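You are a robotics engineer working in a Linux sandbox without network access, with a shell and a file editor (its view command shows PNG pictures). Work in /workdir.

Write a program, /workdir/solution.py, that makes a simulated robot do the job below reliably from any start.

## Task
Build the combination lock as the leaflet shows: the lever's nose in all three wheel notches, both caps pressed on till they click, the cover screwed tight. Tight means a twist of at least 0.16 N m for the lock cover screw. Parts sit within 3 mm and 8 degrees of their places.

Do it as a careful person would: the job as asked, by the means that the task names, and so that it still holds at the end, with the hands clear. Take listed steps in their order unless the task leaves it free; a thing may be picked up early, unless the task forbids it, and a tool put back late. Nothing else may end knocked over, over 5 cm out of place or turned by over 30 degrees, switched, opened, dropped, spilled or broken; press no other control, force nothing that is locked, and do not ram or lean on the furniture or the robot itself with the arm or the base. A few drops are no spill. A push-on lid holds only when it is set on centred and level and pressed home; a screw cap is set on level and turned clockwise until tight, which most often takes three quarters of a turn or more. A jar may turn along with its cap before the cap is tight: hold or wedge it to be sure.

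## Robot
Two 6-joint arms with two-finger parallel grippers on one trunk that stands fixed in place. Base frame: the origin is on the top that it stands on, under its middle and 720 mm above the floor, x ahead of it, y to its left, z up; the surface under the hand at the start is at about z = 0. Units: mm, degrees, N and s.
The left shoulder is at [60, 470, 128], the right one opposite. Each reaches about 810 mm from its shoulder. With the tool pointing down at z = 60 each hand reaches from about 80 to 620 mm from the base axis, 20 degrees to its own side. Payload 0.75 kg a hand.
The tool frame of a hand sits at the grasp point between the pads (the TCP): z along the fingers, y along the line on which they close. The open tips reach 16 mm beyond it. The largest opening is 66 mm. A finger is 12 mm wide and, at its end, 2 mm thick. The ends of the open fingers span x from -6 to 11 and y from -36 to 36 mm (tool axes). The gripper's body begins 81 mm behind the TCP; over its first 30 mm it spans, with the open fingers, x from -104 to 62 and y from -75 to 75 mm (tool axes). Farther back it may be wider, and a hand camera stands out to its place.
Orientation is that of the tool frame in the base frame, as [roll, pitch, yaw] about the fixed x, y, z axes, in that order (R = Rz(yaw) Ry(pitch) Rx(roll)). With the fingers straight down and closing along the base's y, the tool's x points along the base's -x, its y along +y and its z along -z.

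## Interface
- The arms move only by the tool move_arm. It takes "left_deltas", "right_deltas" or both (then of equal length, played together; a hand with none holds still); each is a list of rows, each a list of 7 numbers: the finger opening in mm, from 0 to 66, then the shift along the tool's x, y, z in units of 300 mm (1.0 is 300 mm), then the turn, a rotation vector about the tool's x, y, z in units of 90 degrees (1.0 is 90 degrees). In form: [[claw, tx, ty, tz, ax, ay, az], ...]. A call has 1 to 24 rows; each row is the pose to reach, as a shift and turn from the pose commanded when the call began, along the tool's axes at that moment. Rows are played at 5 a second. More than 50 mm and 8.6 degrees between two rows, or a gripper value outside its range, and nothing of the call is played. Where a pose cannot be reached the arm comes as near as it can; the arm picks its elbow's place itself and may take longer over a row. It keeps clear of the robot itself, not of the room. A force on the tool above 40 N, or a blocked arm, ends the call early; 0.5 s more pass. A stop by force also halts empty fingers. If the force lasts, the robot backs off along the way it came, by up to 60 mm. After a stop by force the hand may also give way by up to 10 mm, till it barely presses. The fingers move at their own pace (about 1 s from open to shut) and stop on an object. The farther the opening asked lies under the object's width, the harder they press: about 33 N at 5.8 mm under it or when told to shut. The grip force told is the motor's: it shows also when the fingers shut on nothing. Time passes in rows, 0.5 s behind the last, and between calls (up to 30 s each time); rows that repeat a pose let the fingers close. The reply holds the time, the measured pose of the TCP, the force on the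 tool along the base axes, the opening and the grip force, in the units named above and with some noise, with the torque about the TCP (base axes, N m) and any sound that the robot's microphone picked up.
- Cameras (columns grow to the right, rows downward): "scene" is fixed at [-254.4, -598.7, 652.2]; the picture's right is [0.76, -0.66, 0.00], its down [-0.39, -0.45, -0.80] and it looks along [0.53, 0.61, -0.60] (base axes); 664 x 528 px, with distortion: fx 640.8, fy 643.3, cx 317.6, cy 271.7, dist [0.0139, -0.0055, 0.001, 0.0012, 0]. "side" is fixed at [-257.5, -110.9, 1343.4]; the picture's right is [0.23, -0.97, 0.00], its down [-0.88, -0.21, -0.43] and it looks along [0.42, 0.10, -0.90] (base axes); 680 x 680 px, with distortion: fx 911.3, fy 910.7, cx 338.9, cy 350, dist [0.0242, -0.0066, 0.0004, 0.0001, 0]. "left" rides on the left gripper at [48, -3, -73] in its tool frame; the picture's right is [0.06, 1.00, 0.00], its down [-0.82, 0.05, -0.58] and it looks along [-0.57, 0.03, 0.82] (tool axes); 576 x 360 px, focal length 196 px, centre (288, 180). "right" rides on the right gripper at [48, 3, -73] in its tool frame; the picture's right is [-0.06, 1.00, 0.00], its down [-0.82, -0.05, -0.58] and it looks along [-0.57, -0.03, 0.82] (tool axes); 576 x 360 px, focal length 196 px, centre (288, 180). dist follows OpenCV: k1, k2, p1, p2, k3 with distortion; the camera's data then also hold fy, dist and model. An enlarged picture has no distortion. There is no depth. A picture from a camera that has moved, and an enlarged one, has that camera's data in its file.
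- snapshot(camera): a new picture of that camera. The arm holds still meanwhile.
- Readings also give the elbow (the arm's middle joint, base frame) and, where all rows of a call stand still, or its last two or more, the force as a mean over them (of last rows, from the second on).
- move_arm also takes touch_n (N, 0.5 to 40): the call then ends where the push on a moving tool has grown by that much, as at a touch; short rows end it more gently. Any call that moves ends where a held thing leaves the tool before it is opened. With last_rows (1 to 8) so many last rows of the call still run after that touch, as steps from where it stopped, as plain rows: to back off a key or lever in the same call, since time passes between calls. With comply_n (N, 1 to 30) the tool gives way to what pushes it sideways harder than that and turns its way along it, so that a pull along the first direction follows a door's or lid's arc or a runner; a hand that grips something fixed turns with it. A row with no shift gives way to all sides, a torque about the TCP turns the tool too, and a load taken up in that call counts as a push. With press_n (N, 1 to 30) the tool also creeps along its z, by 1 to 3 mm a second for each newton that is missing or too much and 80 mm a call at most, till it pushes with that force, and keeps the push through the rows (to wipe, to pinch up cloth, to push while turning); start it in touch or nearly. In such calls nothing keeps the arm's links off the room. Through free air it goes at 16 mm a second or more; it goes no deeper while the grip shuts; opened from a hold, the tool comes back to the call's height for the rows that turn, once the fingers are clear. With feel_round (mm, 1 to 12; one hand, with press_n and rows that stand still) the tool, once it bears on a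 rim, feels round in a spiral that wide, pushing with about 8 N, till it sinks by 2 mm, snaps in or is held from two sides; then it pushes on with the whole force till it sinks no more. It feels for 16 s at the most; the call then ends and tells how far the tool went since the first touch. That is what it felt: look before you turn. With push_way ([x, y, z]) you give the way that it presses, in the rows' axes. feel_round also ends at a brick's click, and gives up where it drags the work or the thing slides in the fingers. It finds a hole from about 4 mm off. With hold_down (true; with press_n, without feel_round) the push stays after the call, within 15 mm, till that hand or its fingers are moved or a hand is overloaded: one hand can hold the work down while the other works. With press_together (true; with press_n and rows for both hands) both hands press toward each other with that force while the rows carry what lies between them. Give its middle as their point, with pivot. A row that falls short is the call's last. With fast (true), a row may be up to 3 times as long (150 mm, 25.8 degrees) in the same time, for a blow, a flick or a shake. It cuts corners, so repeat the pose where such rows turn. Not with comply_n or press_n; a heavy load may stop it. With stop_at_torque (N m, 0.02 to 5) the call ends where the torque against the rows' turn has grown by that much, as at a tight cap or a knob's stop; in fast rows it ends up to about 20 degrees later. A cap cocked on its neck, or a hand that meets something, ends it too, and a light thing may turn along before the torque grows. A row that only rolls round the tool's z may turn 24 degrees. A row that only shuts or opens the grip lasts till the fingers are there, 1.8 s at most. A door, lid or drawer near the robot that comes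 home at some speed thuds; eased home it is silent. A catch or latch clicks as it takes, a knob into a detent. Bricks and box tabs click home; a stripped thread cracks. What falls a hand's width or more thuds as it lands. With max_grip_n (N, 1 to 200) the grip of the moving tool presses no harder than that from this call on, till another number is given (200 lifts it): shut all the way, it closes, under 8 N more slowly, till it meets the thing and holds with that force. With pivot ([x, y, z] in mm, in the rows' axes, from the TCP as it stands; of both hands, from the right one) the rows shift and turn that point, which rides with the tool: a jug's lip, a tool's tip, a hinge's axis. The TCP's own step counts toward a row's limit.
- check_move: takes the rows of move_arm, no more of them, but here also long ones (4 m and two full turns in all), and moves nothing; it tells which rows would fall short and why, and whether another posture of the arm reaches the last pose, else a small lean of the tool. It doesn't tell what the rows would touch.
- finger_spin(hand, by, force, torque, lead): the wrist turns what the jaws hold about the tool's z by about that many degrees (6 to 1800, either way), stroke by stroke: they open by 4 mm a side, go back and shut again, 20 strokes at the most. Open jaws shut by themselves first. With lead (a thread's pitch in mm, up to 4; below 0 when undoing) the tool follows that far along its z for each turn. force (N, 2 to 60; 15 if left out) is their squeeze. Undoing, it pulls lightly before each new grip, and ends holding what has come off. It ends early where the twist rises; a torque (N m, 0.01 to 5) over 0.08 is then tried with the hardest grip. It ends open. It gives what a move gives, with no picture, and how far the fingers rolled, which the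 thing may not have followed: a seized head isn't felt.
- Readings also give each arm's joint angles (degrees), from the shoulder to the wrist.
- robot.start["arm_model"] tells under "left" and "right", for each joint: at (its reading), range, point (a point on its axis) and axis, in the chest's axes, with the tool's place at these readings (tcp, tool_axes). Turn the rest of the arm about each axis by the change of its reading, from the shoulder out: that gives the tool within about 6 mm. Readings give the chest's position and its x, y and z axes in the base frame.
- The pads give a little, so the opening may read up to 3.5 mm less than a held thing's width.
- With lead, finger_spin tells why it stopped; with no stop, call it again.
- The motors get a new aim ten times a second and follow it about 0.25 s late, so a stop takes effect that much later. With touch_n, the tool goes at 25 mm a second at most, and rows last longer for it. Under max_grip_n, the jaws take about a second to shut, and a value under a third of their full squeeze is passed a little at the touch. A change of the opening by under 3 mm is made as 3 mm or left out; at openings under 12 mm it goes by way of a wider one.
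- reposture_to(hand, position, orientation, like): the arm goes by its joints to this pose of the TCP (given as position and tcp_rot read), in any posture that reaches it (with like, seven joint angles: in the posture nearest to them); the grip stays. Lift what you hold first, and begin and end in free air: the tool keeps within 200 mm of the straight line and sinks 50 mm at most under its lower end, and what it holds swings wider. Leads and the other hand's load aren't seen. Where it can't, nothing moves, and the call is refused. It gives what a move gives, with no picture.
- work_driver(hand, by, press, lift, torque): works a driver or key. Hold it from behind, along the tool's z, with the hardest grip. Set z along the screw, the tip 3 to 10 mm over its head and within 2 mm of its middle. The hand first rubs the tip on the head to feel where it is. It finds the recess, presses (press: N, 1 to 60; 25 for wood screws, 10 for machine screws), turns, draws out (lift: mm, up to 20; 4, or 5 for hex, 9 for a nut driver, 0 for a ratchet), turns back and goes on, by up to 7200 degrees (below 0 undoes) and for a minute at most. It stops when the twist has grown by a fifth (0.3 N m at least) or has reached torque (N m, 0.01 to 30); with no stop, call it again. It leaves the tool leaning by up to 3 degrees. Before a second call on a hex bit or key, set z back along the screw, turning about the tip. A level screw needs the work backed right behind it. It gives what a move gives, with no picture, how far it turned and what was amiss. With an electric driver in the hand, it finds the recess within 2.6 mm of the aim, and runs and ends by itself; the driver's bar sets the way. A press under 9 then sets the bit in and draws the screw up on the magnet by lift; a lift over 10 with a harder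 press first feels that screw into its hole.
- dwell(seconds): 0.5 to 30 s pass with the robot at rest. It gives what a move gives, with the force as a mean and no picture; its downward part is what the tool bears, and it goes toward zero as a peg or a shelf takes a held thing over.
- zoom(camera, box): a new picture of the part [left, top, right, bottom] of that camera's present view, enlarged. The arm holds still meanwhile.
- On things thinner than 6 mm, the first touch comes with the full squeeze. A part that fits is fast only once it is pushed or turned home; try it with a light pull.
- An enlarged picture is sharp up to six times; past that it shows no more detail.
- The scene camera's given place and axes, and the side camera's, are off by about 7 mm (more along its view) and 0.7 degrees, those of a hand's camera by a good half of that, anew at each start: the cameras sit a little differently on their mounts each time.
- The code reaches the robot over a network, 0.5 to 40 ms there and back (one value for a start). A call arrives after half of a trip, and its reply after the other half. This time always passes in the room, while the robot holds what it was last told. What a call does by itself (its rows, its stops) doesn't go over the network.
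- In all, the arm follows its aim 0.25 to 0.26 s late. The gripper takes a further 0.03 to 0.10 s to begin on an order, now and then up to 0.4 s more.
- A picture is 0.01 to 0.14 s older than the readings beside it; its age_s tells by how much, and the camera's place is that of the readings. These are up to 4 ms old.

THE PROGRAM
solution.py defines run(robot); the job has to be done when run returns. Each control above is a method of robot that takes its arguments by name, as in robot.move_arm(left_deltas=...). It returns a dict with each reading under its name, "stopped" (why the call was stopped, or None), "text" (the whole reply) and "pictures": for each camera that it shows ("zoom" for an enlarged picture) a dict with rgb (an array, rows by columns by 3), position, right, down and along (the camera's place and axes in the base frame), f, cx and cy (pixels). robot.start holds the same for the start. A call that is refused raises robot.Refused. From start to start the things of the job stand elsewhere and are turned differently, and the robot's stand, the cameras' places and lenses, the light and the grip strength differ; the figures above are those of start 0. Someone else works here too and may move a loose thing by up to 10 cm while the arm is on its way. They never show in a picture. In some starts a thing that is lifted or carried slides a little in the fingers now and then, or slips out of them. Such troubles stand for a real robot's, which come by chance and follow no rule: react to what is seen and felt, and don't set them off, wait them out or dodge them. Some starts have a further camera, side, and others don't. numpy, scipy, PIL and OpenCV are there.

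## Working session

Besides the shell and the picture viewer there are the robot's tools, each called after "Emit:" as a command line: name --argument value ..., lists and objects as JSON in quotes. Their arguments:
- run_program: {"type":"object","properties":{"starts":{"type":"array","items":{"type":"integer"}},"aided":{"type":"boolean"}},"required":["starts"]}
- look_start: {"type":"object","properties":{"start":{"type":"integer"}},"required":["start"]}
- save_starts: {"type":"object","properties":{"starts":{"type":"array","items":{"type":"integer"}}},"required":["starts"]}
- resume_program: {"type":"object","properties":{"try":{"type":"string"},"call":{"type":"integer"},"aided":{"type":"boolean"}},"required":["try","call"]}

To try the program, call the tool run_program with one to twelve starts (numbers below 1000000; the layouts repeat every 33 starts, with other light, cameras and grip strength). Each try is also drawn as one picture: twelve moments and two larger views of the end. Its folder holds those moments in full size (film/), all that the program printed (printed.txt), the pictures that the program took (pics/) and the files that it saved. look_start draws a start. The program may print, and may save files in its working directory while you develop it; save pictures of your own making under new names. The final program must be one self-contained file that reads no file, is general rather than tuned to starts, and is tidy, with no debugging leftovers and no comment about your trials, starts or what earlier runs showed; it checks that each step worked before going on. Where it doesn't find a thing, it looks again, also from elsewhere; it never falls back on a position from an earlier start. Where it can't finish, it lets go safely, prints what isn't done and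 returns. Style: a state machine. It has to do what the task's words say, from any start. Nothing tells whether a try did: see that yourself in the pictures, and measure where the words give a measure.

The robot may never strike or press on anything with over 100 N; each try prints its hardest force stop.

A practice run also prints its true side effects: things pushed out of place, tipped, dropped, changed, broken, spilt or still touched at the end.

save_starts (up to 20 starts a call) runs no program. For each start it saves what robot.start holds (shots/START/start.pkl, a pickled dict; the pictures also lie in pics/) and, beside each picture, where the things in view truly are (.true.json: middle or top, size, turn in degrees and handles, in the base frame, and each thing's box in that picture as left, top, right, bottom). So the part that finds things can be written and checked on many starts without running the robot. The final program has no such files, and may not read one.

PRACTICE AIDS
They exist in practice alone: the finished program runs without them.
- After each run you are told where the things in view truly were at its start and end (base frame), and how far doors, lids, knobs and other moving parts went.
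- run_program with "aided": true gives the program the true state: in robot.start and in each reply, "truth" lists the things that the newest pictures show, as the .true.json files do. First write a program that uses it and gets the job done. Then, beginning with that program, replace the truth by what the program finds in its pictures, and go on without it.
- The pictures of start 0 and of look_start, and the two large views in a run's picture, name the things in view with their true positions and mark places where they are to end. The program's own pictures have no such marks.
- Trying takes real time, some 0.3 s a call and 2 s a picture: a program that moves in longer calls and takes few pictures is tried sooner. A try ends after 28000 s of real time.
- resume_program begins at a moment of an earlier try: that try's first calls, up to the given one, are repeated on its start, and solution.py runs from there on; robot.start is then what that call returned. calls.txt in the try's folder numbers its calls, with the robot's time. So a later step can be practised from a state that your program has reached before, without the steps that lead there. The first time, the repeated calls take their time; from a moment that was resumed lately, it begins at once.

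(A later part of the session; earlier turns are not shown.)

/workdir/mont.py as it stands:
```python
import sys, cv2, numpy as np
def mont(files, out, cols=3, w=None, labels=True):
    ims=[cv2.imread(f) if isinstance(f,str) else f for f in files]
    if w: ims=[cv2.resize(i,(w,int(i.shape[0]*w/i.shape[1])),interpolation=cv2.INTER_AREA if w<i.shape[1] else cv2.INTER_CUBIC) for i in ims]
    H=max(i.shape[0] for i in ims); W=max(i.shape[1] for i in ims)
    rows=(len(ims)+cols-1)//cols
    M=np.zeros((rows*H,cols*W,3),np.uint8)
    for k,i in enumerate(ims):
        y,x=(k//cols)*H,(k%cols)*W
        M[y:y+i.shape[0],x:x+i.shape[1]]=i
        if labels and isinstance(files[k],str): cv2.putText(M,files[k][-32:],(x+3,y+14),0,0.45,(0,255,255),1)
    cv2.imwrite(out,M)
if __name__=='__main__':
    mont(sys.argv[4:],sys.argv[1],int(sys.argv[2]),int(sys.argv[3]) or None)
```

```bash
cd /workdir && sed -n '/\[514\] == choose/,/== align/p' runs/028_start20/notes.txt | grep -v " land" | cut -c1-250 | head -70; echo -----; grep -B24 -A50 "sits askew" runs/028_start3/notes.txt | grep -v " land" | cut -c1-200 | head -80
```

```text
[514] == choose screw 1 call 514 t 960.6 real 1611 cpu 106
[514] RSS 432
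[514] == plan screw 2 call 514 t 960.6 real 1611 cpu 106
[514] PLAN screw 2 right 12.6 [131.92 -43.32   6.95] tilts [9, 9] [  52.   -5.  139.  -12.   43. -107.] [ 83.  29.  90.  -6.  68. -34.] pt [ 2.01  0.   12.43]
[514] == approach screw 2 call 514 t 960.6 real 1619 cpu 114
[519]   fit 155 SCREW [ 0.09  0.64 -0.01 -0.    0.    1.9 ] score 0.07 n 187
[519] AT screw 2 0.07 187
[519] == look_closer screw 2 call 519 t 981.1 real 1637 cpu 114
[525] CLOSER screw 2 [ 243. -278.] 3 0.22 [ 235.2  -281.4     4.74  -59.32   58.57   75.93]
[525]     hue screw 2 [0.01 0.02] 0.22
[525] == plan screw 2 call 525 t 993.8 real 1654 cpu 119
[525] == look_closer screw 2 call 525 t 993.8 real 1654 cpu 119
[531] CLOSER screw 2 [ 246. -281.] 3 0.19 [ 240.21 -280.92    4.92  -59.01   58.76   75.53]
[531]     hue screw 2 [0.01 0.01] 0.19
[531] == plan screw 2 call 531 t 1010.8 real 1674 cpu 124
[531] == look_closer screw 2 call 531 t 1010.8 real 1674 cpu 124
[538] CLOSER screw 2 [331. 249.] 3 0.14 [343.08 252.3   10.78  48.84  77.03   4.08]
[538]     hue screw 2 [ 0.33 -0.4 ] 0.14
[538] == plan screw 2 call 538 t 1026.8 real 1692 cpu 127
[538] == look_closer screw 2 call 538 t 1026.8 real 1692 cpu 127
[546] CLOSER screw 2 [ 387. -161.] 3 0.21 [ 387.71 -170.44    5.4    -0.12   76.      0.15]
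[546]     hue screw 2 [ 0.28 -0.29] 0.21
[546] == plan screw 2 call 546 t 1045.0 real 1715 cpu 133
[546] == look_closer screw 2 call 546 t 1045.0 real 1715 cpu 133
[550] CLOSER screw 2 [ 338. -410.] 2 0.21 [ 333.91 -416.11    4.85   -0.57   76.      0.72]
[550]     hue screw 2 [ 0.28 -0.27] 0.21
[550] == plan screw 2 call 550 t 1057.8 real 1725 cpu 134
[550] == look_closer screw 2 call 550 t 1057.8 real 1725 cpu 134
[550] TROUBLE look_closer Trouble('the screw 2 is not to be seen')
[550] == clear screw 2 call 550 t 1057.8 real 1725 cpu 134
[555] == survey screw 2 call 555 t 1064.6 real 1731 cpu 134
[555] RSS 432
[646] CAL 0.23822639799405979 [array([-0.67, -0.07, -0.15,  0.94, -0.01, -4.52]), array([-0.08, -0.14,  0.18,  1.26, -2.22, -3.33])]
[646] FOUND screw 2 [(229, -303, 0.32, 0.42), (229, -303, 0.18, 0.42), (223, -147, 0.12, 0.03), (236, -280, 0.11, 0.2), (269, 394, 0.11, 0.16), (162, 306, 0.1, 0.01), (494, -71, 0.1, 0.0), (528, -367, 0.1, 0.0), (334, -280, 0.1, 0.0), (298, 200, 0.1,
[646] == choose screw 2 call 646 t 1227.7 real 1916 cpu 169
[646] RSS 432
[646] == plan screw 2 call 646 t 1227.7 real 1916 cpu 169
[646] PLAN screw 2 right 13.1 [131.92 -43.32   6.95] tilts [14, 14] [ 57.  -2. 139. -18.  49. -58.] [ 85.  32.  85.  -8.  74. -32.] pt [ 4.   0.  12.3]
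[646] == approach screw 2 call 646 t 1227.7 real 1926 cpu 179
[649]   fit 156 SCREW [ 0.25  0.27 -0.24 -0.01 -0.01  0.36] score 0.71 n 187
[649] AT screw 2 0.71 187
[649] == grasp screw 2 call 649 t 1265.0 real 1952 cpu 179
[651]   grip 9.8 32.8 miss [-0.16  0.   -0.12]
[652] == set_down screw 2 call 652 t 1270.2 real 1958 cpu 179
[658]   fit 157 SCREW [-2.    0.22 -0.05  0.    0.    0.6 ] score 0.66 n 187
[658]   fit 158 SCREW [ 3.49  1.48 -0.    0.    0.   -4.83] score 0.14 n 187
[658] DOWN screw 2 0.66
[658] == choose screw 2 call 658 t 1279.1 real 1968 cpu 179
[658] RSS 457
[658] == plan screw 2 call 658 t 1279.1 real 1968 cpu 179
[658] PLAN screw 2 right 9.7 final tilts [46, 30] [  64.   18.  125.   80.   38. -124.] [  73.   43.   54.  -23.   62. -130.] pt [ 4.75  0.   13.6 ]
[658] == approach screw 2 call 658 t 1279.1 real 1979 cpu 189
[661]   fit 159 SCREW [-0.28  0.83 -0.58  0.02  0.01  0.38] score 0.60 n 153
[661] AT screw 2 0.6 153
[661] == grasp screw 2 call 661 t 1295.1 real 1992 cpu 189
[663]   grip 9.8 32.9 miss [-0.15 -0.    0.23]
[664] == align screw 2 call 664 t 1300.3 real 1997 cpu 189
-----
[525]   fit 134 BOLT [ 0.65 -0.17 -0.1   0.22 -1.59 -2.84] score 0.26 n 217
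[525]   fit 135 BOLT [ 1.11 -0.18 -0.07  0.14 -0.89 -2.97] score 0.20 n 221
[525]   fit 136 BOLT [-1.09 -0.16 -0.05  0.05 -1.02 -2.33] score 0.19 n 221
[525]   HELD [ 1.03  1.36 -0.93  0.22 -1.59 -2.84] [0.26, 0.2, 0.19]
[525]   PECK [0. 0.]
[525] == enter bolt call 525 t 899.9 real 1475 cpu 158
[527]   push 7.2 0 [0.16 2.98 7.4 ] [0.4, 0.5, 11.0] 23.3
[527] == peck bolt call 527 t 903.6 real 1482 cpu 158
[530]   fit 137 BASE [ 0.32  0.    0.    0.    0.   -0.  ] score 0.28 n 500
[530]   fit 138 BOLT [ 0.51 -0.22 -0.14  0.23 -1.01 -3.58] score 0.32 n 218
[530]   fit 139 BOLT [ 1.1  -0.19 -0.2   0.09 -0.91 -4.  ] score 0.29 n 216
[530]   fit 140 BOLT [-1.01 -0.18 -0.06  0.04 -0.7  -2.41] score 0.19 n 221
[530]   HELD [ 0.79  1.71 -0.66  0.23 -1.01 -3.58] [0.32, 0.29, 0.19]
[530]   PECK [-0.05 -2.6 ]
[530] == enter bolt call 530 t 905.0 real 1485 cpu 159
[532]   push 7.2 0 [ 1.11 -0.57  7.44] [0.1, -3.9, 13.5] 23.3
[532] == peck bolt call 532 t 908.7 real 1492 cpu 159
[535]   fit 141 BASE [-0.25  0.43  0.   -0.   -0.    0.11] score 0.25 n 444
[535]   fit 142 BOLT [ 0.48 -0.07 -0.15  0.14 -1.25 -2.76] score 0.23 n 219
[535]   fit 143 BOLT [ 0.33 -0.14 -0.48  0.16  0.49 -2.91] score 0.17 n 221
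[535]   fit 144 BOLT [-1.24 -0.2  -0.06  0.06 -0.89 -2.2 ] score 0.20 n 221
[535]   HELD [ 0.78  1.41 -0.8   0.14 -1.25 -2.76] [0.23, 0.17, 0.2]
[535] TROUBLE peck Trouble('the bolt sits askew in the fingers')
[535] == put_back bolt call 535 t 910.0 real 1495 cpu 159
[544]   fit 145 BOLT [-0.2  -0.62  0.23 -0.07  0.07 -1.87] score 0.53 n 227
[544]   fit 146 BOLT [-0.16 -0.64  0.25 -0.07  0.07 -1.98] score 0.52 n 227
[544] DOWN bolt 0.53
[544] == clear bolt call 544 t 926.7 real 1514 cpu 159
[551] == survey bolt call 551 t 937.2 real 1522 cpu 159
[551] RSS 419
[643] CAL 0.3583155579117658 [array([ 1.54,  0.51, -0.22, -5.37,  1.12,  7.28]), array([ 1.52,  0.3 , -0.19, -3.48, -0.21,  1.98])]
[643] FOUND screw 1 [(382, -34, 0.37, 0.45)] [382.8  -30.73   4.93  60.88  57.57 -77.94]
[643] FOUND screw 2 [(98, -14, 0.28, 0.46)] [ 98.92 -11.28   5.17  61.69  57.06 -78.95]
[643] == choose bolt call 643 t 1108.4 real 1712 cpu 192
[643] RSS 422
[643] == plan bolt call 643 t 1108.4 real 1712 cpu 192
[643] PLAN bolt left 5.5 final tilts [0, 0] [82. 37. 73.  0. 70. 49.] [  66.   36.   70.    0.   74. -114.] pt [ 3.5  0.2 25.8]
[643] == approach bolt call 643 t 1108.4 real 1713 cpu 192
[646]   fit 147 BOLT [-0.66  1.02  1.02 -0.03  0.32  0.4 ] score 0.47 n 289
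[646] AT bolt 0.47 289
[646] == grasp bolt call 646 t 1143.5 real 1736 cpu 192
[649]   grip 56.6 30.5 miss [-0.56 -0.   -1.55]
[650] == align bolt call 650 t 1153.5 real 1745 cpu 192
[655]   fit 148 BASE [-1.28 -0.16  0.   -0.    0.   -0.36] score 0.57 n 550
[655]   fit 149 BOLT [ 0.19 -0.21 -1.47 -0.02  1.09  0.34] score 0.55 n 278
[655]   fit 150 BOLT [-1.22 -0.22 -0.98 -0.02  1.24  0.53] score 0.38 n 279
[655]   fit 151 BOLT [-0.21 -0.08 -0.2  -0.03 -1.83 -0.26] score 0.19 n 281
[655]   HELD [ 0.05 -0.23 -1.41 -0.02  1.09  0.34] [0.55, 0.38, 0.19]
[655] == enter bolt call 655 t 1163.4 real 1757 cpu 193
[657]   push 7.2 0 [0.37 0.3  0.37] [0.9, 0.1, 0.1] 56.6
[657] == insert bolt call 657 t 1167.1 real 1761 cpu 193
[658]   push 0.0 0 [0.35 0.42 0.87] [0.0, -1.5, 4.7] 56.6
[660] == inspect bolt call 660 t 1171.3 real 1766 cpu 193
[662]   fit 152 BASE [ 0.24 -0.19  0.   -0.    0.   -0.04] score 0.52 n 658
[662]   fit 153 BOLT [ 0.88  0.32  3.59  0.07  0.39 -0.65] score 0.70 n 271
[662]   fit 154 BOLT [ 0.93  0.3  -0.28  0.09  0.4  -0.65] score 0.70 n 271
[662]   fit 155 BOLT [ 0.82  0.35 -4.28  0.09  1.26 -0.1 ] score 0.65 n 271
[662] SEATED bolt [-0.34  0.71  3.59 -0.39  0.07 -0.65] [0.7, 0.7, 0.65]
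[662]   fit 156 BOLT [-0.09  0.76  0.01 -0.   -0.   -0.31] score 0.46 n 270
[662] BOLT [-0.76 -0.12  0.01  0.    0.   -0.31]
[662] == choose bolt call 662 t 1171.3 real 1767 cpu 193
[662] RSS 422
[662] == plan lever call 662 t 1171.3 real 1767 cpu 193
[662] PLAN lever right 4.4 final tilts [5, 5] [ 48.   2. 128.  -6.  52. -58.] [ 68.  49.  46.  -2.  90. -22.] pt [ 2.37  0.   21.75]
[664] == approach lever call 664 t 1179.4 real 1774 cpu 194
[667]   fit 157 LEVER [ 0.34 -1.16  0.58 -0.04  0.   -0.84] score 0.58 n 220
```

```bash
cd /workdir && sed -n '/== plan bolt/,/PECK \[0. 0.\]/p' runs/028_start3/notes.txt | grep -v " land" | cut -c1-200 | head -40; cd runs/028_start3; python3 ../../mont.py /tmp/m.png 3 520 ov137.jpg ov138.jpg ov142.jpg ov116.jpg ov117.jpg ov118.jpg
```

```text
[484] == plan bolt call 484 t 837.0 real 1385 cpu 155
[484] PLAN bolt right 4.2 final tilts [15, 15] [ 39.  33.  84. -17.  61. -97.] [ 61.  25.  91.   9.  51. 146.] pt [21.64  0.   29.09]
[485] == approach bolt call 485 t 840.7 real 1388 cpu 156
[489]   fit 112 BOLT [-1.25  0.22  0.9   0.12 -0.2  -0.24] score 0.50 n 228
[489] AT bolt 0.5 228
[489] == grasp bolt call 489 t 848.8 real 1394 cpu 156
[492]   grip 23.5 31.1 miss [-0.05 -0.   -0.35]
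[493] == align bolt call 493 t 858.9 real 1402 cpu 156
[498]   fit 113 BASE [-0.79 -0.09  0.   -0.   -0.    0.21] score 0.30 n 550
[498]   fit 114 BOLT [ 0.49 -0.12 -0.17  0.21 -0.86 -3.84] score 0.35 n 217
[498]   fit 115 BOLT [ 0.51 -0.19 -0.4   0.12  0.02 -3.25] score 0.21 n 221
[498]   fit 116 BOLT [-0.26 -0.31  0.4   0.15  0.16 -1.  ] score 0.17 n 222
[498]   HELD [ 0.74  1.93 -0.62  0.21 -0.86 -3.84] [0.35, 0.21, 0.17]
[498] == enter bolt call 498 t 870.9 real 1419 cpu 156
[500]   push 7.2 0 [0.61 2.82 7.42] [1.4, 0.8, 11.3] 23.3
[500] == peck bolt call 500 t 874.6 real 1425 cpu 156
[503]   fit 117 BASE [-1.25  0.86  0.    0.   -0.    1.09] score 0.28 n 481
[503]   fit 118 BOLT [ 0.62 -0.16 -0.22  0.22 -1.23 -3.66] score 0.35 n 217
[503]   fit 119 BOLT [ 1.04 -0.09 -0.36  0.1  -1.08 -3.91] score 0.27 n 214
[503]   fit 120 BOLT [-1.11 -0.18 -0.11  0.05 -0.81 -2.26] score 0.22 n 221
[503]   HELD [ 0.94  1.8  -0.86  0.22 -1.23 -3.66] [0.35, 0.27, 0.22]
[503]   PECK [-0.08 -1.3 ]
[503] == enter bolt call 503 t 876.0 real 1430 cpu 157
[505]   push 7.2 0 [0.6  3.15 7.51] [2.0, 1.8, 10.3] 23.3
[505] == peck bolt call 505 t 879.6 real 1436 cpu 157
[508]   fit 121 BASE [-0.36 -0.25  0.    0.   -0.    0.42] score 0.27 n 473
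[508]   fit 122 BOLT [ 0.6  -0.25 -0.11  0.24 -1.51 -3.07] score 0.31 n 218
[508]   fit 123 BOLT [ 1.14 -0.17 -0.14  0.11 -1.04 -3.55] score 0.27 n 217
[508]   fit 124 BOLT [-1.16 -0.16 -0.12  0.05 -0.83 -2.35] score 0.20 n 221
[508]   HELD [ 0.98  1.4  -0.89  0.24 -1.51 -3.07] [0.31, 0.27, 0.2]
[508]   PECK [0.06 1.3 ]
[508] == enter bolt call 508 t 881.0 real 1440 cpu 157
[510]   push 7.2 0 [0.71 1.23 7.67] [-2.7, -5.5, 9.4] 23.3
[510] == peck bolt call 510 t 884.7 real 1446 cpu 157
[513]   fit 125 BASE [ 0.25  0.15  0.    0.   -0.   -0.27] score 0.23 n 561
[513]   fit 126 BOLT [ 0.42 -0.15 -0.13  0.24 -0.9  -3.83] score 0.34 n 218
[513]   fit 127 BOLT [ 0.96 -0.23 -0.39  0.12 -0.77 -3.75] score 0.28 n 218
[513]   fit 128 BOLT [-1.11 -0.18 -0.09  0.04 -0.65 -2.45] score 0.21 n 221
[513]   HELD [ 0.68  1.91 -0.59  0.24 -0.9  -3.83] [0.34, 0.28, 0.21]
[513]   PECK [-1.3   0.03]
```

View /tmp/m.png

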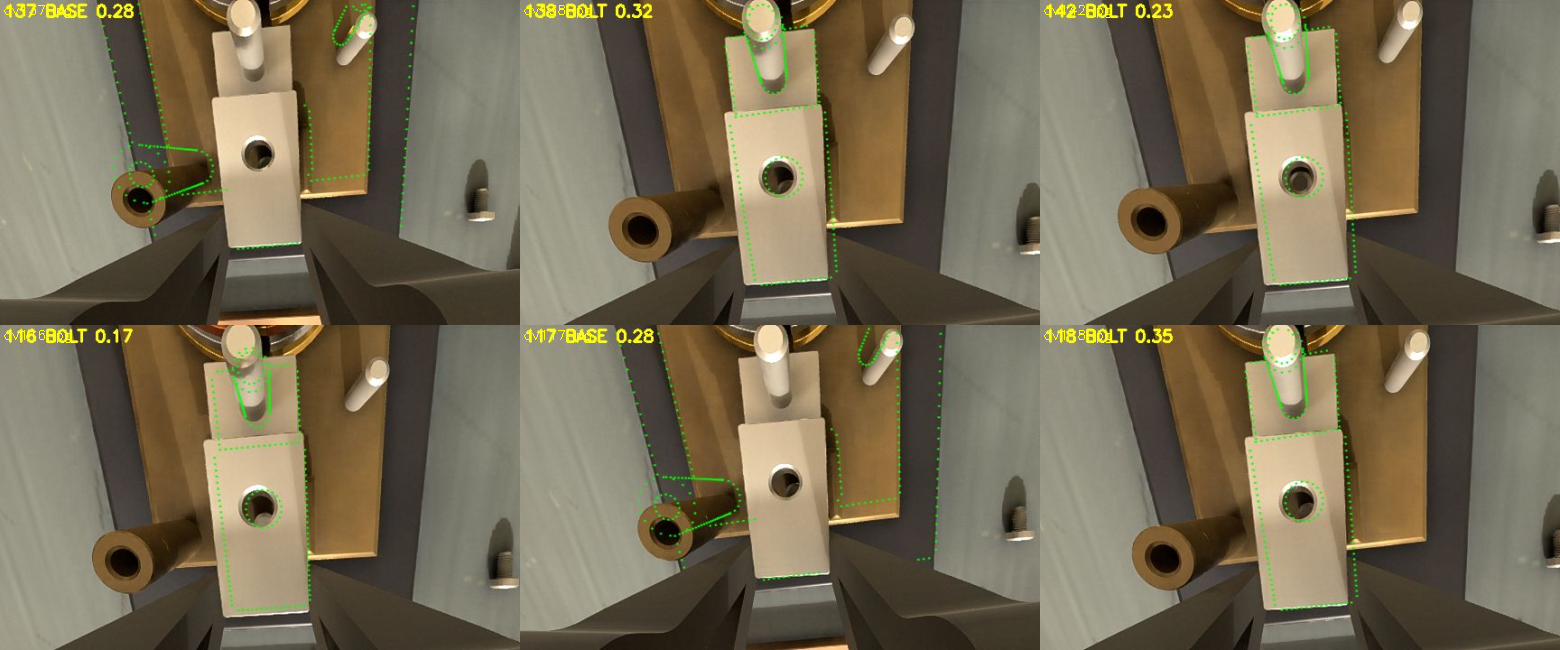

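```bash
cd /workdir && grep -H "TROUBLE" runs/028_*/notes.txt runs/027_*/notes.txt | sed 's/runs\///; s/\/notes.txt//' | cut -c1-140; echo; sed -n '/== plan cover/,$p' runs/028_start3/notes.txt | grep -E "TROUBLE|FOUND|CLOSER|SEATED|PLAN|WATCH" | cut -c1-260
```

```text
028_start1:[322] TROUBLE look_closer Trouble('the lever is not to be seen')
028_start1:[772] TROUBLE run_down Trouble('the wrist was stopped')
028_start16:[322] TROUBLE look_closer Trouble('the lever cap is not to be seen')
028_start16:[895] TROUBLE aim_driver Trouble('too many tries to aim the screwdriver')
028_start16:[911] TROUBLE put_back Trouble('the second hand did not get hold of the screwdriver')
028_start16:[1257] TROUBLE aim_driver Trouble('too many tries to aim the screwdriver')
028_start19:[514] TROUBLE run_down Trouble('the wrist was stopped')
028_start19:[557] TROUBLE run_down Trouble('the wrist was stopped')
028_start19:[720] TROUBLE run_down Trouble('the wrist was stopped')
028_start19:[757] TROUBLE plan Trouble('no grip leads the screw 2 to its place')
028_start20:[510] TROUBLE run_down Trouble('the wrist was stopped')
028_start20:[550] TROUBLE look_closer Trouble('the screw 2 is not to be seen')
028_start20:[716] TROUBLE run_down Trouble('the wrist was stopped')
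028_start22:[672] TROUBLE tighten Trouble('the screwdriver is not in the fingers')
028_start22:[772] TROUBLE survey IndexError('list index out of range')
028_start3:[209] TROUBLE grasp Trouble('the arm was stopped while rising')
028_start3:[535] TROUBLE peck Trouble('the bolt sits askew in the fingers')
028_start3:[913] TROUBLE inspect Trouble('the cover is not in the lock')
028_start3:[1051] TROUBLE look_closer Trouble('the cover is not to be seen')
028_start9:[649] TROUBLE run_down Trouble('the wrist was stopped')
027_start0:[551] TROUBLE run_down ValueError('All-NaN slice encountered')
027_start0:[563] TROUBLE grasp Trouble('the arm was stopped while rising')
027_start0:[717] TROUBLE tighten Trouble('the screwdriver is not in the fingers')
027_start0:[851] TROUBLE hand_over Trouble('the screwdriver is not in the fingers')
027_start2:[182] TROUBLE align Trouble('the arm was stopped on its way')
027_start2:[281] TROUBLE plan Trouble('the copper wheel is not to be seen')
027_start2:[378] TROUBLE plan Trouble('the copper wheel is not to be seen')
027_start2:[476] TROUBLE plan Trouble('the copper wheel is not to be seen')
027_start2:[575] TROUBLE plan Trouble('the copper wheel is not to be seen')
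027_start2:[668] TROUBLE plan Trouble('the copper wheel is not to be seen')
027_start2:[767] TROUBLE plan Trouble('the copper wheel is not to be seen')
027_start2:[866] TROUBLE plan Trouble('the copper wheel is not to be seen')
027_start2:[964] TROUBLE plan Trouble('the copper wheel is not to be seen')
027_start2:[1060] TROUBLE plan Trouble('the copper wheel is not to be seen')
027_start2:[1157] TROUBLE plan Trouble('no grip leads the copper wheel to its place')
027_start2:[1257] TROUBLE plan Trouble('the copper wheel is not to be seen')

[813] PLAN cover left 3.2 final tilts [9, 10] [ 47.  37.  63.  -9.  83. -70.] [59. 29. 73.  9. 83. 58.] pt [-8.66  0.   78.74]
[870] SEATED cover [ 0.31 -0.7   4.3  -2.09 -0.56  0.21] [0.22, 0.31, 0.19]
[870] PLAN cover left 3.2 final tilts [8, 10] [ 67.  29.  72.  -7.  83. -67.] [ 68.  29.  74.  -9.  82. -66.] pt [-8.66  0.   78.74]
[884] CLOSER cover [275.  46.] 3 0.59 [275.11  53.18  26.74  -0.2   -0.12 -89.72]
[884] PLAN cover left 3.2 final tilts [10, 10] [58. 28. 74.  9. 83. 57.] [59. 30. 72.  9. 84. 58.] pt [-8.66  0.   78.74]
[913] SEATED cover [ 0.03 -0.16  6.64 -0.25  0.47  0.17] [0.05, 0.11, 0.11]
[913] TROUBLE inspect Trouble('the cover is not in the lock')
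[1013] FOUND cover [(416, -396, 0.34, 0.13), (322, 408, 0.08, 0.12), (338, -281, 0.07, 0.17), (395, 220, 0.07, 0.14), (318, 707, 0.07, 0.0), (362, 675, 0.07, 0.0), (306, 447, 0.05, 0.14), (56, -246, 0.04, 0.08)] None
[1013] FOUND screw 2 [(99, -15, 0.19, 0.4), (286, -78, 0.18, 0.0), (366, 368, 0.16, 0.01), (278, -259, 0.13, 0.03), (442, 389, 0.12, 0.01), (351, -182, 0.1, 0.03), (-3, -113, 0.1, 0.0), (450, 332, 0.1, 0.01), (281, 361, 0.09, 0.02), (281, -87, 0.09, 0.09)] [ 9
[1013] FOUND cover [(278, 47, 0.65, 0.32), (416, -396, 0.34, 0.13), (322, 408, 0.08, 0.12), (338, -281, 0.07, 0.17), (395, 220, 0.07, 0.14), (318, 707, 0.07, 0.0), (362, 675, 0.07, 0.0), (306, 447, 0.05, 0.14), (56, -246, 0.04, 0.08)] [283.1   54.52  25.98   0
[1013] PLAN cover left 3.2 final tilts [10, 10] [ 66.  29.  73.  -9.  84. -58.] [ 67.  30.  71.  -8.  85. -52.] pt [-8.66 -0.   78.74]
[1026] CLOSER cover [283.  54.] 3 0.35 [283.48  56.14  29.55  -0.06   0.05 -93.42]
[1034] CLOSER cover [ 416. -396.] 3 0.15 [ 446.03 -432.89   -1.89    0.02    0.03  -88.86]
[1043] CLOSER cover [278.  47.] 3 0.33 [283.47  55.66  29.79  -0.1    0.02 -93.08]
[1051] CLOSER cover [ 416. -396.] 3 0.14 [ 445.93 -433.22   -1.98    0.03    0.04  -88.95]
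[1051] TROUBLE look_closer Trouble('the cover is not to be seen')
[1057] WATCHDOG
```

```bash
cd /workdir && ls runs/028_start3 | grep -v "^ov\|^state"; ls runs/028_start3/film; python3 mont.py /tmp/m.png 2 700 runs/028_start3/film/11_*.png $(ls runs/028_start3/pics/*zoom*.png | tail -3)
```

```text
cal0.pkl
calb0.pkl
calls.txt
film
film.png
log.pkl
notes.txt
pics
printed.txt
solution.py
00_0s.png
01_56s.png
02_95s.png
03_164s.png
04_289s.png
05_459s.png
06_642s.png
07_876s.png
08_1080s.png
09_1334s.png
10_1558s.png
11_1916s.png
```

View /tmp/m.png

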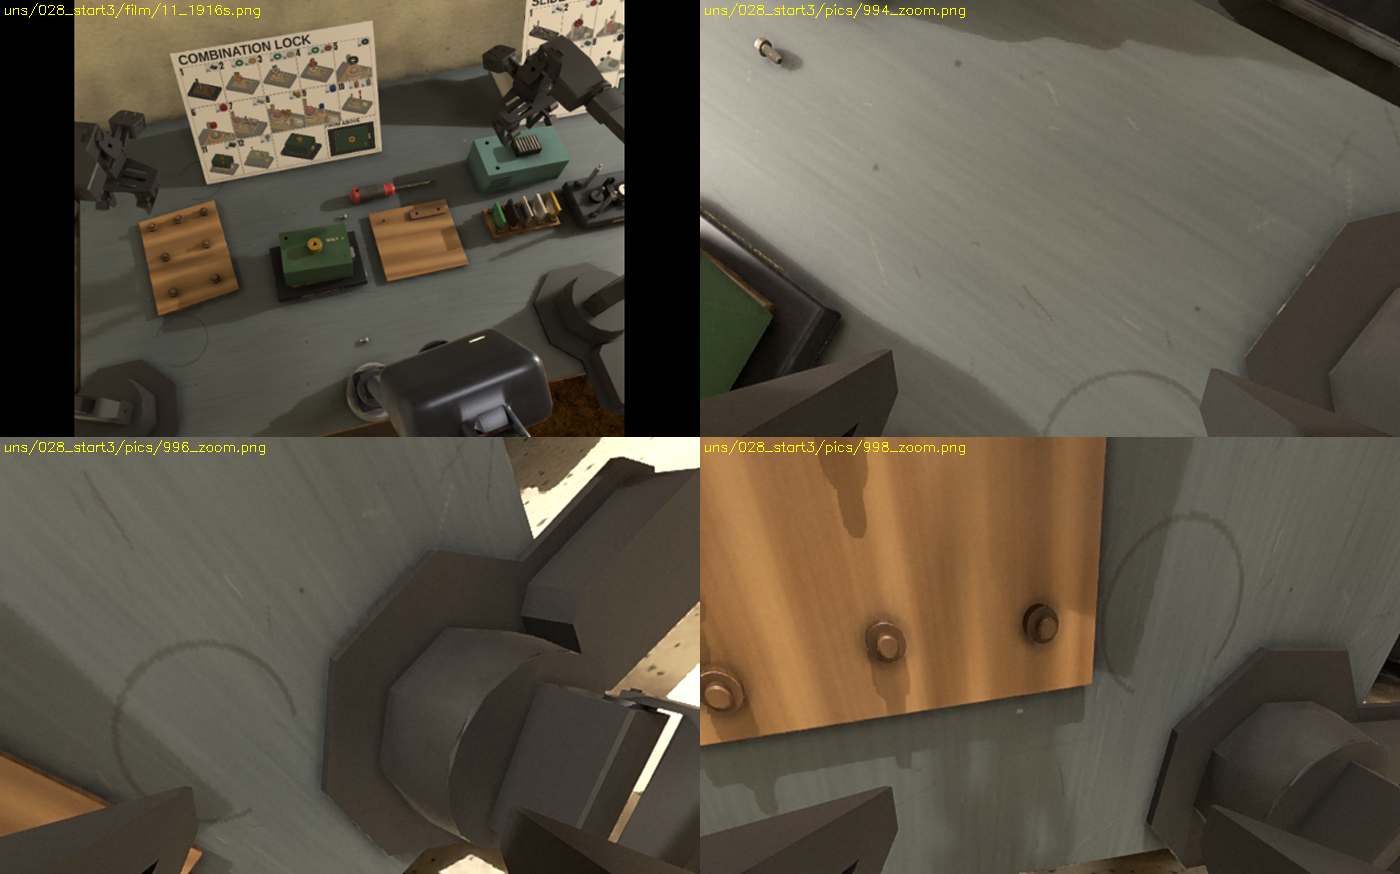

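```bash
cd /workdir && grep -B6 -A12 "stopped while rising" runs/028_start3/notes.txt | grep -v " land" | cut -c1-220; grep -B5 -A3 "stopped while rising" runs/027_start0/notes.txt | grep -v " land" | cut -c1-220; echo; sed -n '/== plan lever call/,/== plan lever cap/p' runs/028_start9/notes.txt | grep -E "push|wiggle|SEATED|PLAN|HELD" | cut -c1-150 | head -70
```

```text
[206]   fit 37 WHEEL [-0.2  -0.14  0.1  -0.    0.01 -0.18] score 0.81 n 144
[206] AT steel wheel 0.81 144
[206] == grasp steel wheel call 206 t 359.1 real 788 cpu 109
[208]   grip 53.4 30.8 miss [0.04 0.   0.38]
[209]   >> move_arm stopped in row 5 (left hand): the held thing left the tool; the commanded pose is now the measured one
[209] TROUBLE grasp Trouble('the arm was stopped while rising')
[209] == put_back steel wheel call 209 t 365.5 real 799 cpu 109
[210] == clear steel wheel call 210 t 366.4 real 800 cpu 109
[217] == survey steel wheel call 217 t 376.9 real 809 cpu 109
[217] RSS 374
[308] CAL 0.3855174419616335 [array([ 1.38,  0.19, -0.01, -5.33,  1.05,  7.54]), array([ 1.45,  0.03, -0.08, -3.54, -0.27,  1.42])]
[308] FOUND screw 1 [(281, 361, 0.38, 0.02), (451, 337, 0.33, 0.55)] [451.47 336.78  19.39  -8.44   5.23  -7.35]
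[308] FOUND screw 2 [(281, 361, 0.38, 0.02), (451, 337, 0.33, 0.55)] [451.47 336.78  19.39  -8.44   5.23  -7.35]
[308] == choose steel wheel call 308 t 539.4 real 1021 cpu 143
[308] RSS 419
[308] == plan steel wheel call 308 t 539.4 real 1021 cpu 143
[308] PLAN steel wheel left 3.5 final tilts [10, 10] [56. 24. 91. 11. 65. 85.] [56. 23. 92. 11. 64. 92.] pt [ 3.07  0.   10.76]
[308] == approach steel wheel call 308 t 539.4 real 1021 cpu 143
[560] AT screwdriver 0.66 250
[560] == grasp screwdriver call 560 t 989.8 real 2464 cpu 76
[562]   grip 25.9 32.8 miss [-0.86  0.    0.48]
[563]   >> move_arm stopped in row 5 (right hand): the held thing left the tool; the commanded pose is now the measured one
[563] TROUBLE grasp Trouble('the arm was stopped while rising')
[563] == clear screwdriver call 563 t 996.4 real 2475 cpu 76
[570] == survey screwdriver call 570 t 1008.9 real 2494 cpu 76
[661] CAL 0.32278124705811073 [array([-0.64,  0.02, -0.11,  1.57,  0.69, -0.32]), array([-0.25,  0.28,  0.37,  1.03, -0.73,  0.6 ])]

[289] PLAN lever right 12.4 [112.6  -34.27   1.2 ] tilts [35, 55] [ 46.  18. 117.   7.  79.   8.] [  63.   20.  126.   95.   43. -138.] pt [12.92  8.5
[305] PLAN lever right 4.2 final tilts [0, 0] [83. 25. 95.  0. 59. 53.] [ 66.  44.  56.  -0.  80. -24.] pt [ 3.5  0.  21.8]
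[317]   HELD [ 0.37  0.08 -0.94 -0.06 -0.26 -0.72] [0.62, 0.49, 0.31]
[322]   push 27.0 0 [0.16 0.12 0.34] [2.0, 2.6, 2.6] 17.5
[323]   push 19.3 0 [0.33 0.31 2.7 ] [0.8, 2.3, 3.0] 17.5
[324]   push 11.3 0 [0.1  0.3  1.79] [0.3, 2.3, 2.3] 17.5
[325]   push 3.3 0 [0.25 0.4  1.21] [0.7, 1.6, 2.2] 17.5
[326]   push 0.0 0 [0.33 0.9  2.74] [0.5, 0.5, 5.7] 17.5
[330] SEATED lever [-0.22 -0.56  5.31  0.98 -2.03  0.88] [0.6, 0.63, 0.64]
[330] PLAN lever right 3.8 final tilts [2, 0] [ 65.  42.  58.   2.  78. -26.] [ 66.  43.  56.  -0.  80. -24.] pt [ 3.5  0.  21.8]
[342]   HELD [-0.42  0.2   0.61  0.11  0.04 -0.18] [0.63, 0.64, 0.5]
[347]   push 27.0 0 [0.22 0.36 0.61] [0.8, 3.6, 3.1] 17.5
[348]   push 19.6 0 [ 0.1  -0.16  0.8 ] [1.2, 3.6, 2.7] 17.5
[349]   push 11.6 0 [-0.22 -0.26  2.12] [1.3, 1.2, 2.1] 17.5
[350]   push 3.6 0 [0.03 0.03 1.92] [-1.2, -1.7, 4.7] 17.5
[351]   push 0.0 0 [0.12 0.02 5.44] [2.3, 5.9, 10.8] 17.5
[352]   push 0.0 4 [0.21 0.14 5.27] [2.5, 3.1, 13.8] 17.5
[353]   wiggle 3 0 0 6.723808514062924 [-6.5, -12.5, -3.6]
[354]   wiggle -3 0 0 5.520537194741401 [-1.6, -2.5, 1.5]
[355]   wiggle 0 1.5 0 5.222912129292645 [-8.2, -16.9, 2.2]
[356]   wiggle 0 -1.5 0 5.1459311239481025 [1.5, 5.7, 1.0]
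[357]   wiggle 0 0 1.5 5.14595107885534 [-6.2, -14.8, 0.9]
[358]   wiggle 0 0 -1.5 5.1222458078096835 [-7.8, -15.0, 1.7]
[359]   wiggle 6 0 0 5.146723010185234 [1.9, 4.7, 3.1]
[360]   wiggle -6 0 0 5.158283771264287 [-2.1, -2.4, 5.5]
[364] SEATED lever [-0.05 -0.28  5.67  0.74 -0.95 -2.98] [0.44, 0.48, 0.48]
[364] PLAN lever right 3.6 final tilts [1, 0] [ 65.  43.  57.   1.  80. -22.] [ 66.  43.  56.  -0.  80. -24.] pt [ 3.5  0.  21.8]
[375]   HELD [-0.45  0.19  0.59  0.12 -0.69 -0.41] [0.6, 0.63, 0.5]
[380]   push 27.0 0 [0.05 1.39 9.37] [3.2, 6.0, 13.9] 17.5
[383]   HELD [-0.46  0.18  0.65  0.11 -0.42 -0.37] [0.61, 0.64, 0.36]
[388]   push 27.0 0 [0.41 0.83 9.26] [2.9, 5.3, 15.4] 17.5
[391]   HELD [-0.47  0.18  0.68  0.1  -0.38 -0.38] [0.62, 0.64, 0.5]
[396]   push 27.0 0 [-1.33  0.24 -0.75] [4.0, 9.5, 8.0] 17.5
[397]   push 18.2 0 [-0.32 -0.23  5.3 ] [3.5, 5.9, 11.8] 17.5
[398]   push 18.2 4 [-0.04 -0.02  5.13] [0.9, 3.1, 12.9] 17.5
[399]   wiggle 3 0 0 5.320715721037487 [0.6, 2.2, 2.8]
[400]   wiggle -3 0 0 5.307865217014836 [0.7, 1.8, 5.2]
[401]   wiggle 0 1.5 0 5.390195877752703 [-6.3, -15.6, 1.5]
[402]   wiggle 0 -1.5 0 5.114940727215412 [4.7, 12.0, 6.5]
[403]   wiggle 0 0 1.5 5.139374104370134 [-1.9, -6.5, 4.9]
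[404]   wiggle 0 0 -1.5 5.138983699123813 [-8.2, -14.4, 2.5]
[405]   wiggle 6 0 0 5.34734830039578 [0.3, -0.3, 2.2]
[406]   wiggle -6 0 0 5.324503398730613 [-6.0, -11.5, 1.6]
[410] SEATED lever [-0.03  0.47  1.98  1.14 -0.3  -5.29] [0.58, 0.58, 0.54]
```

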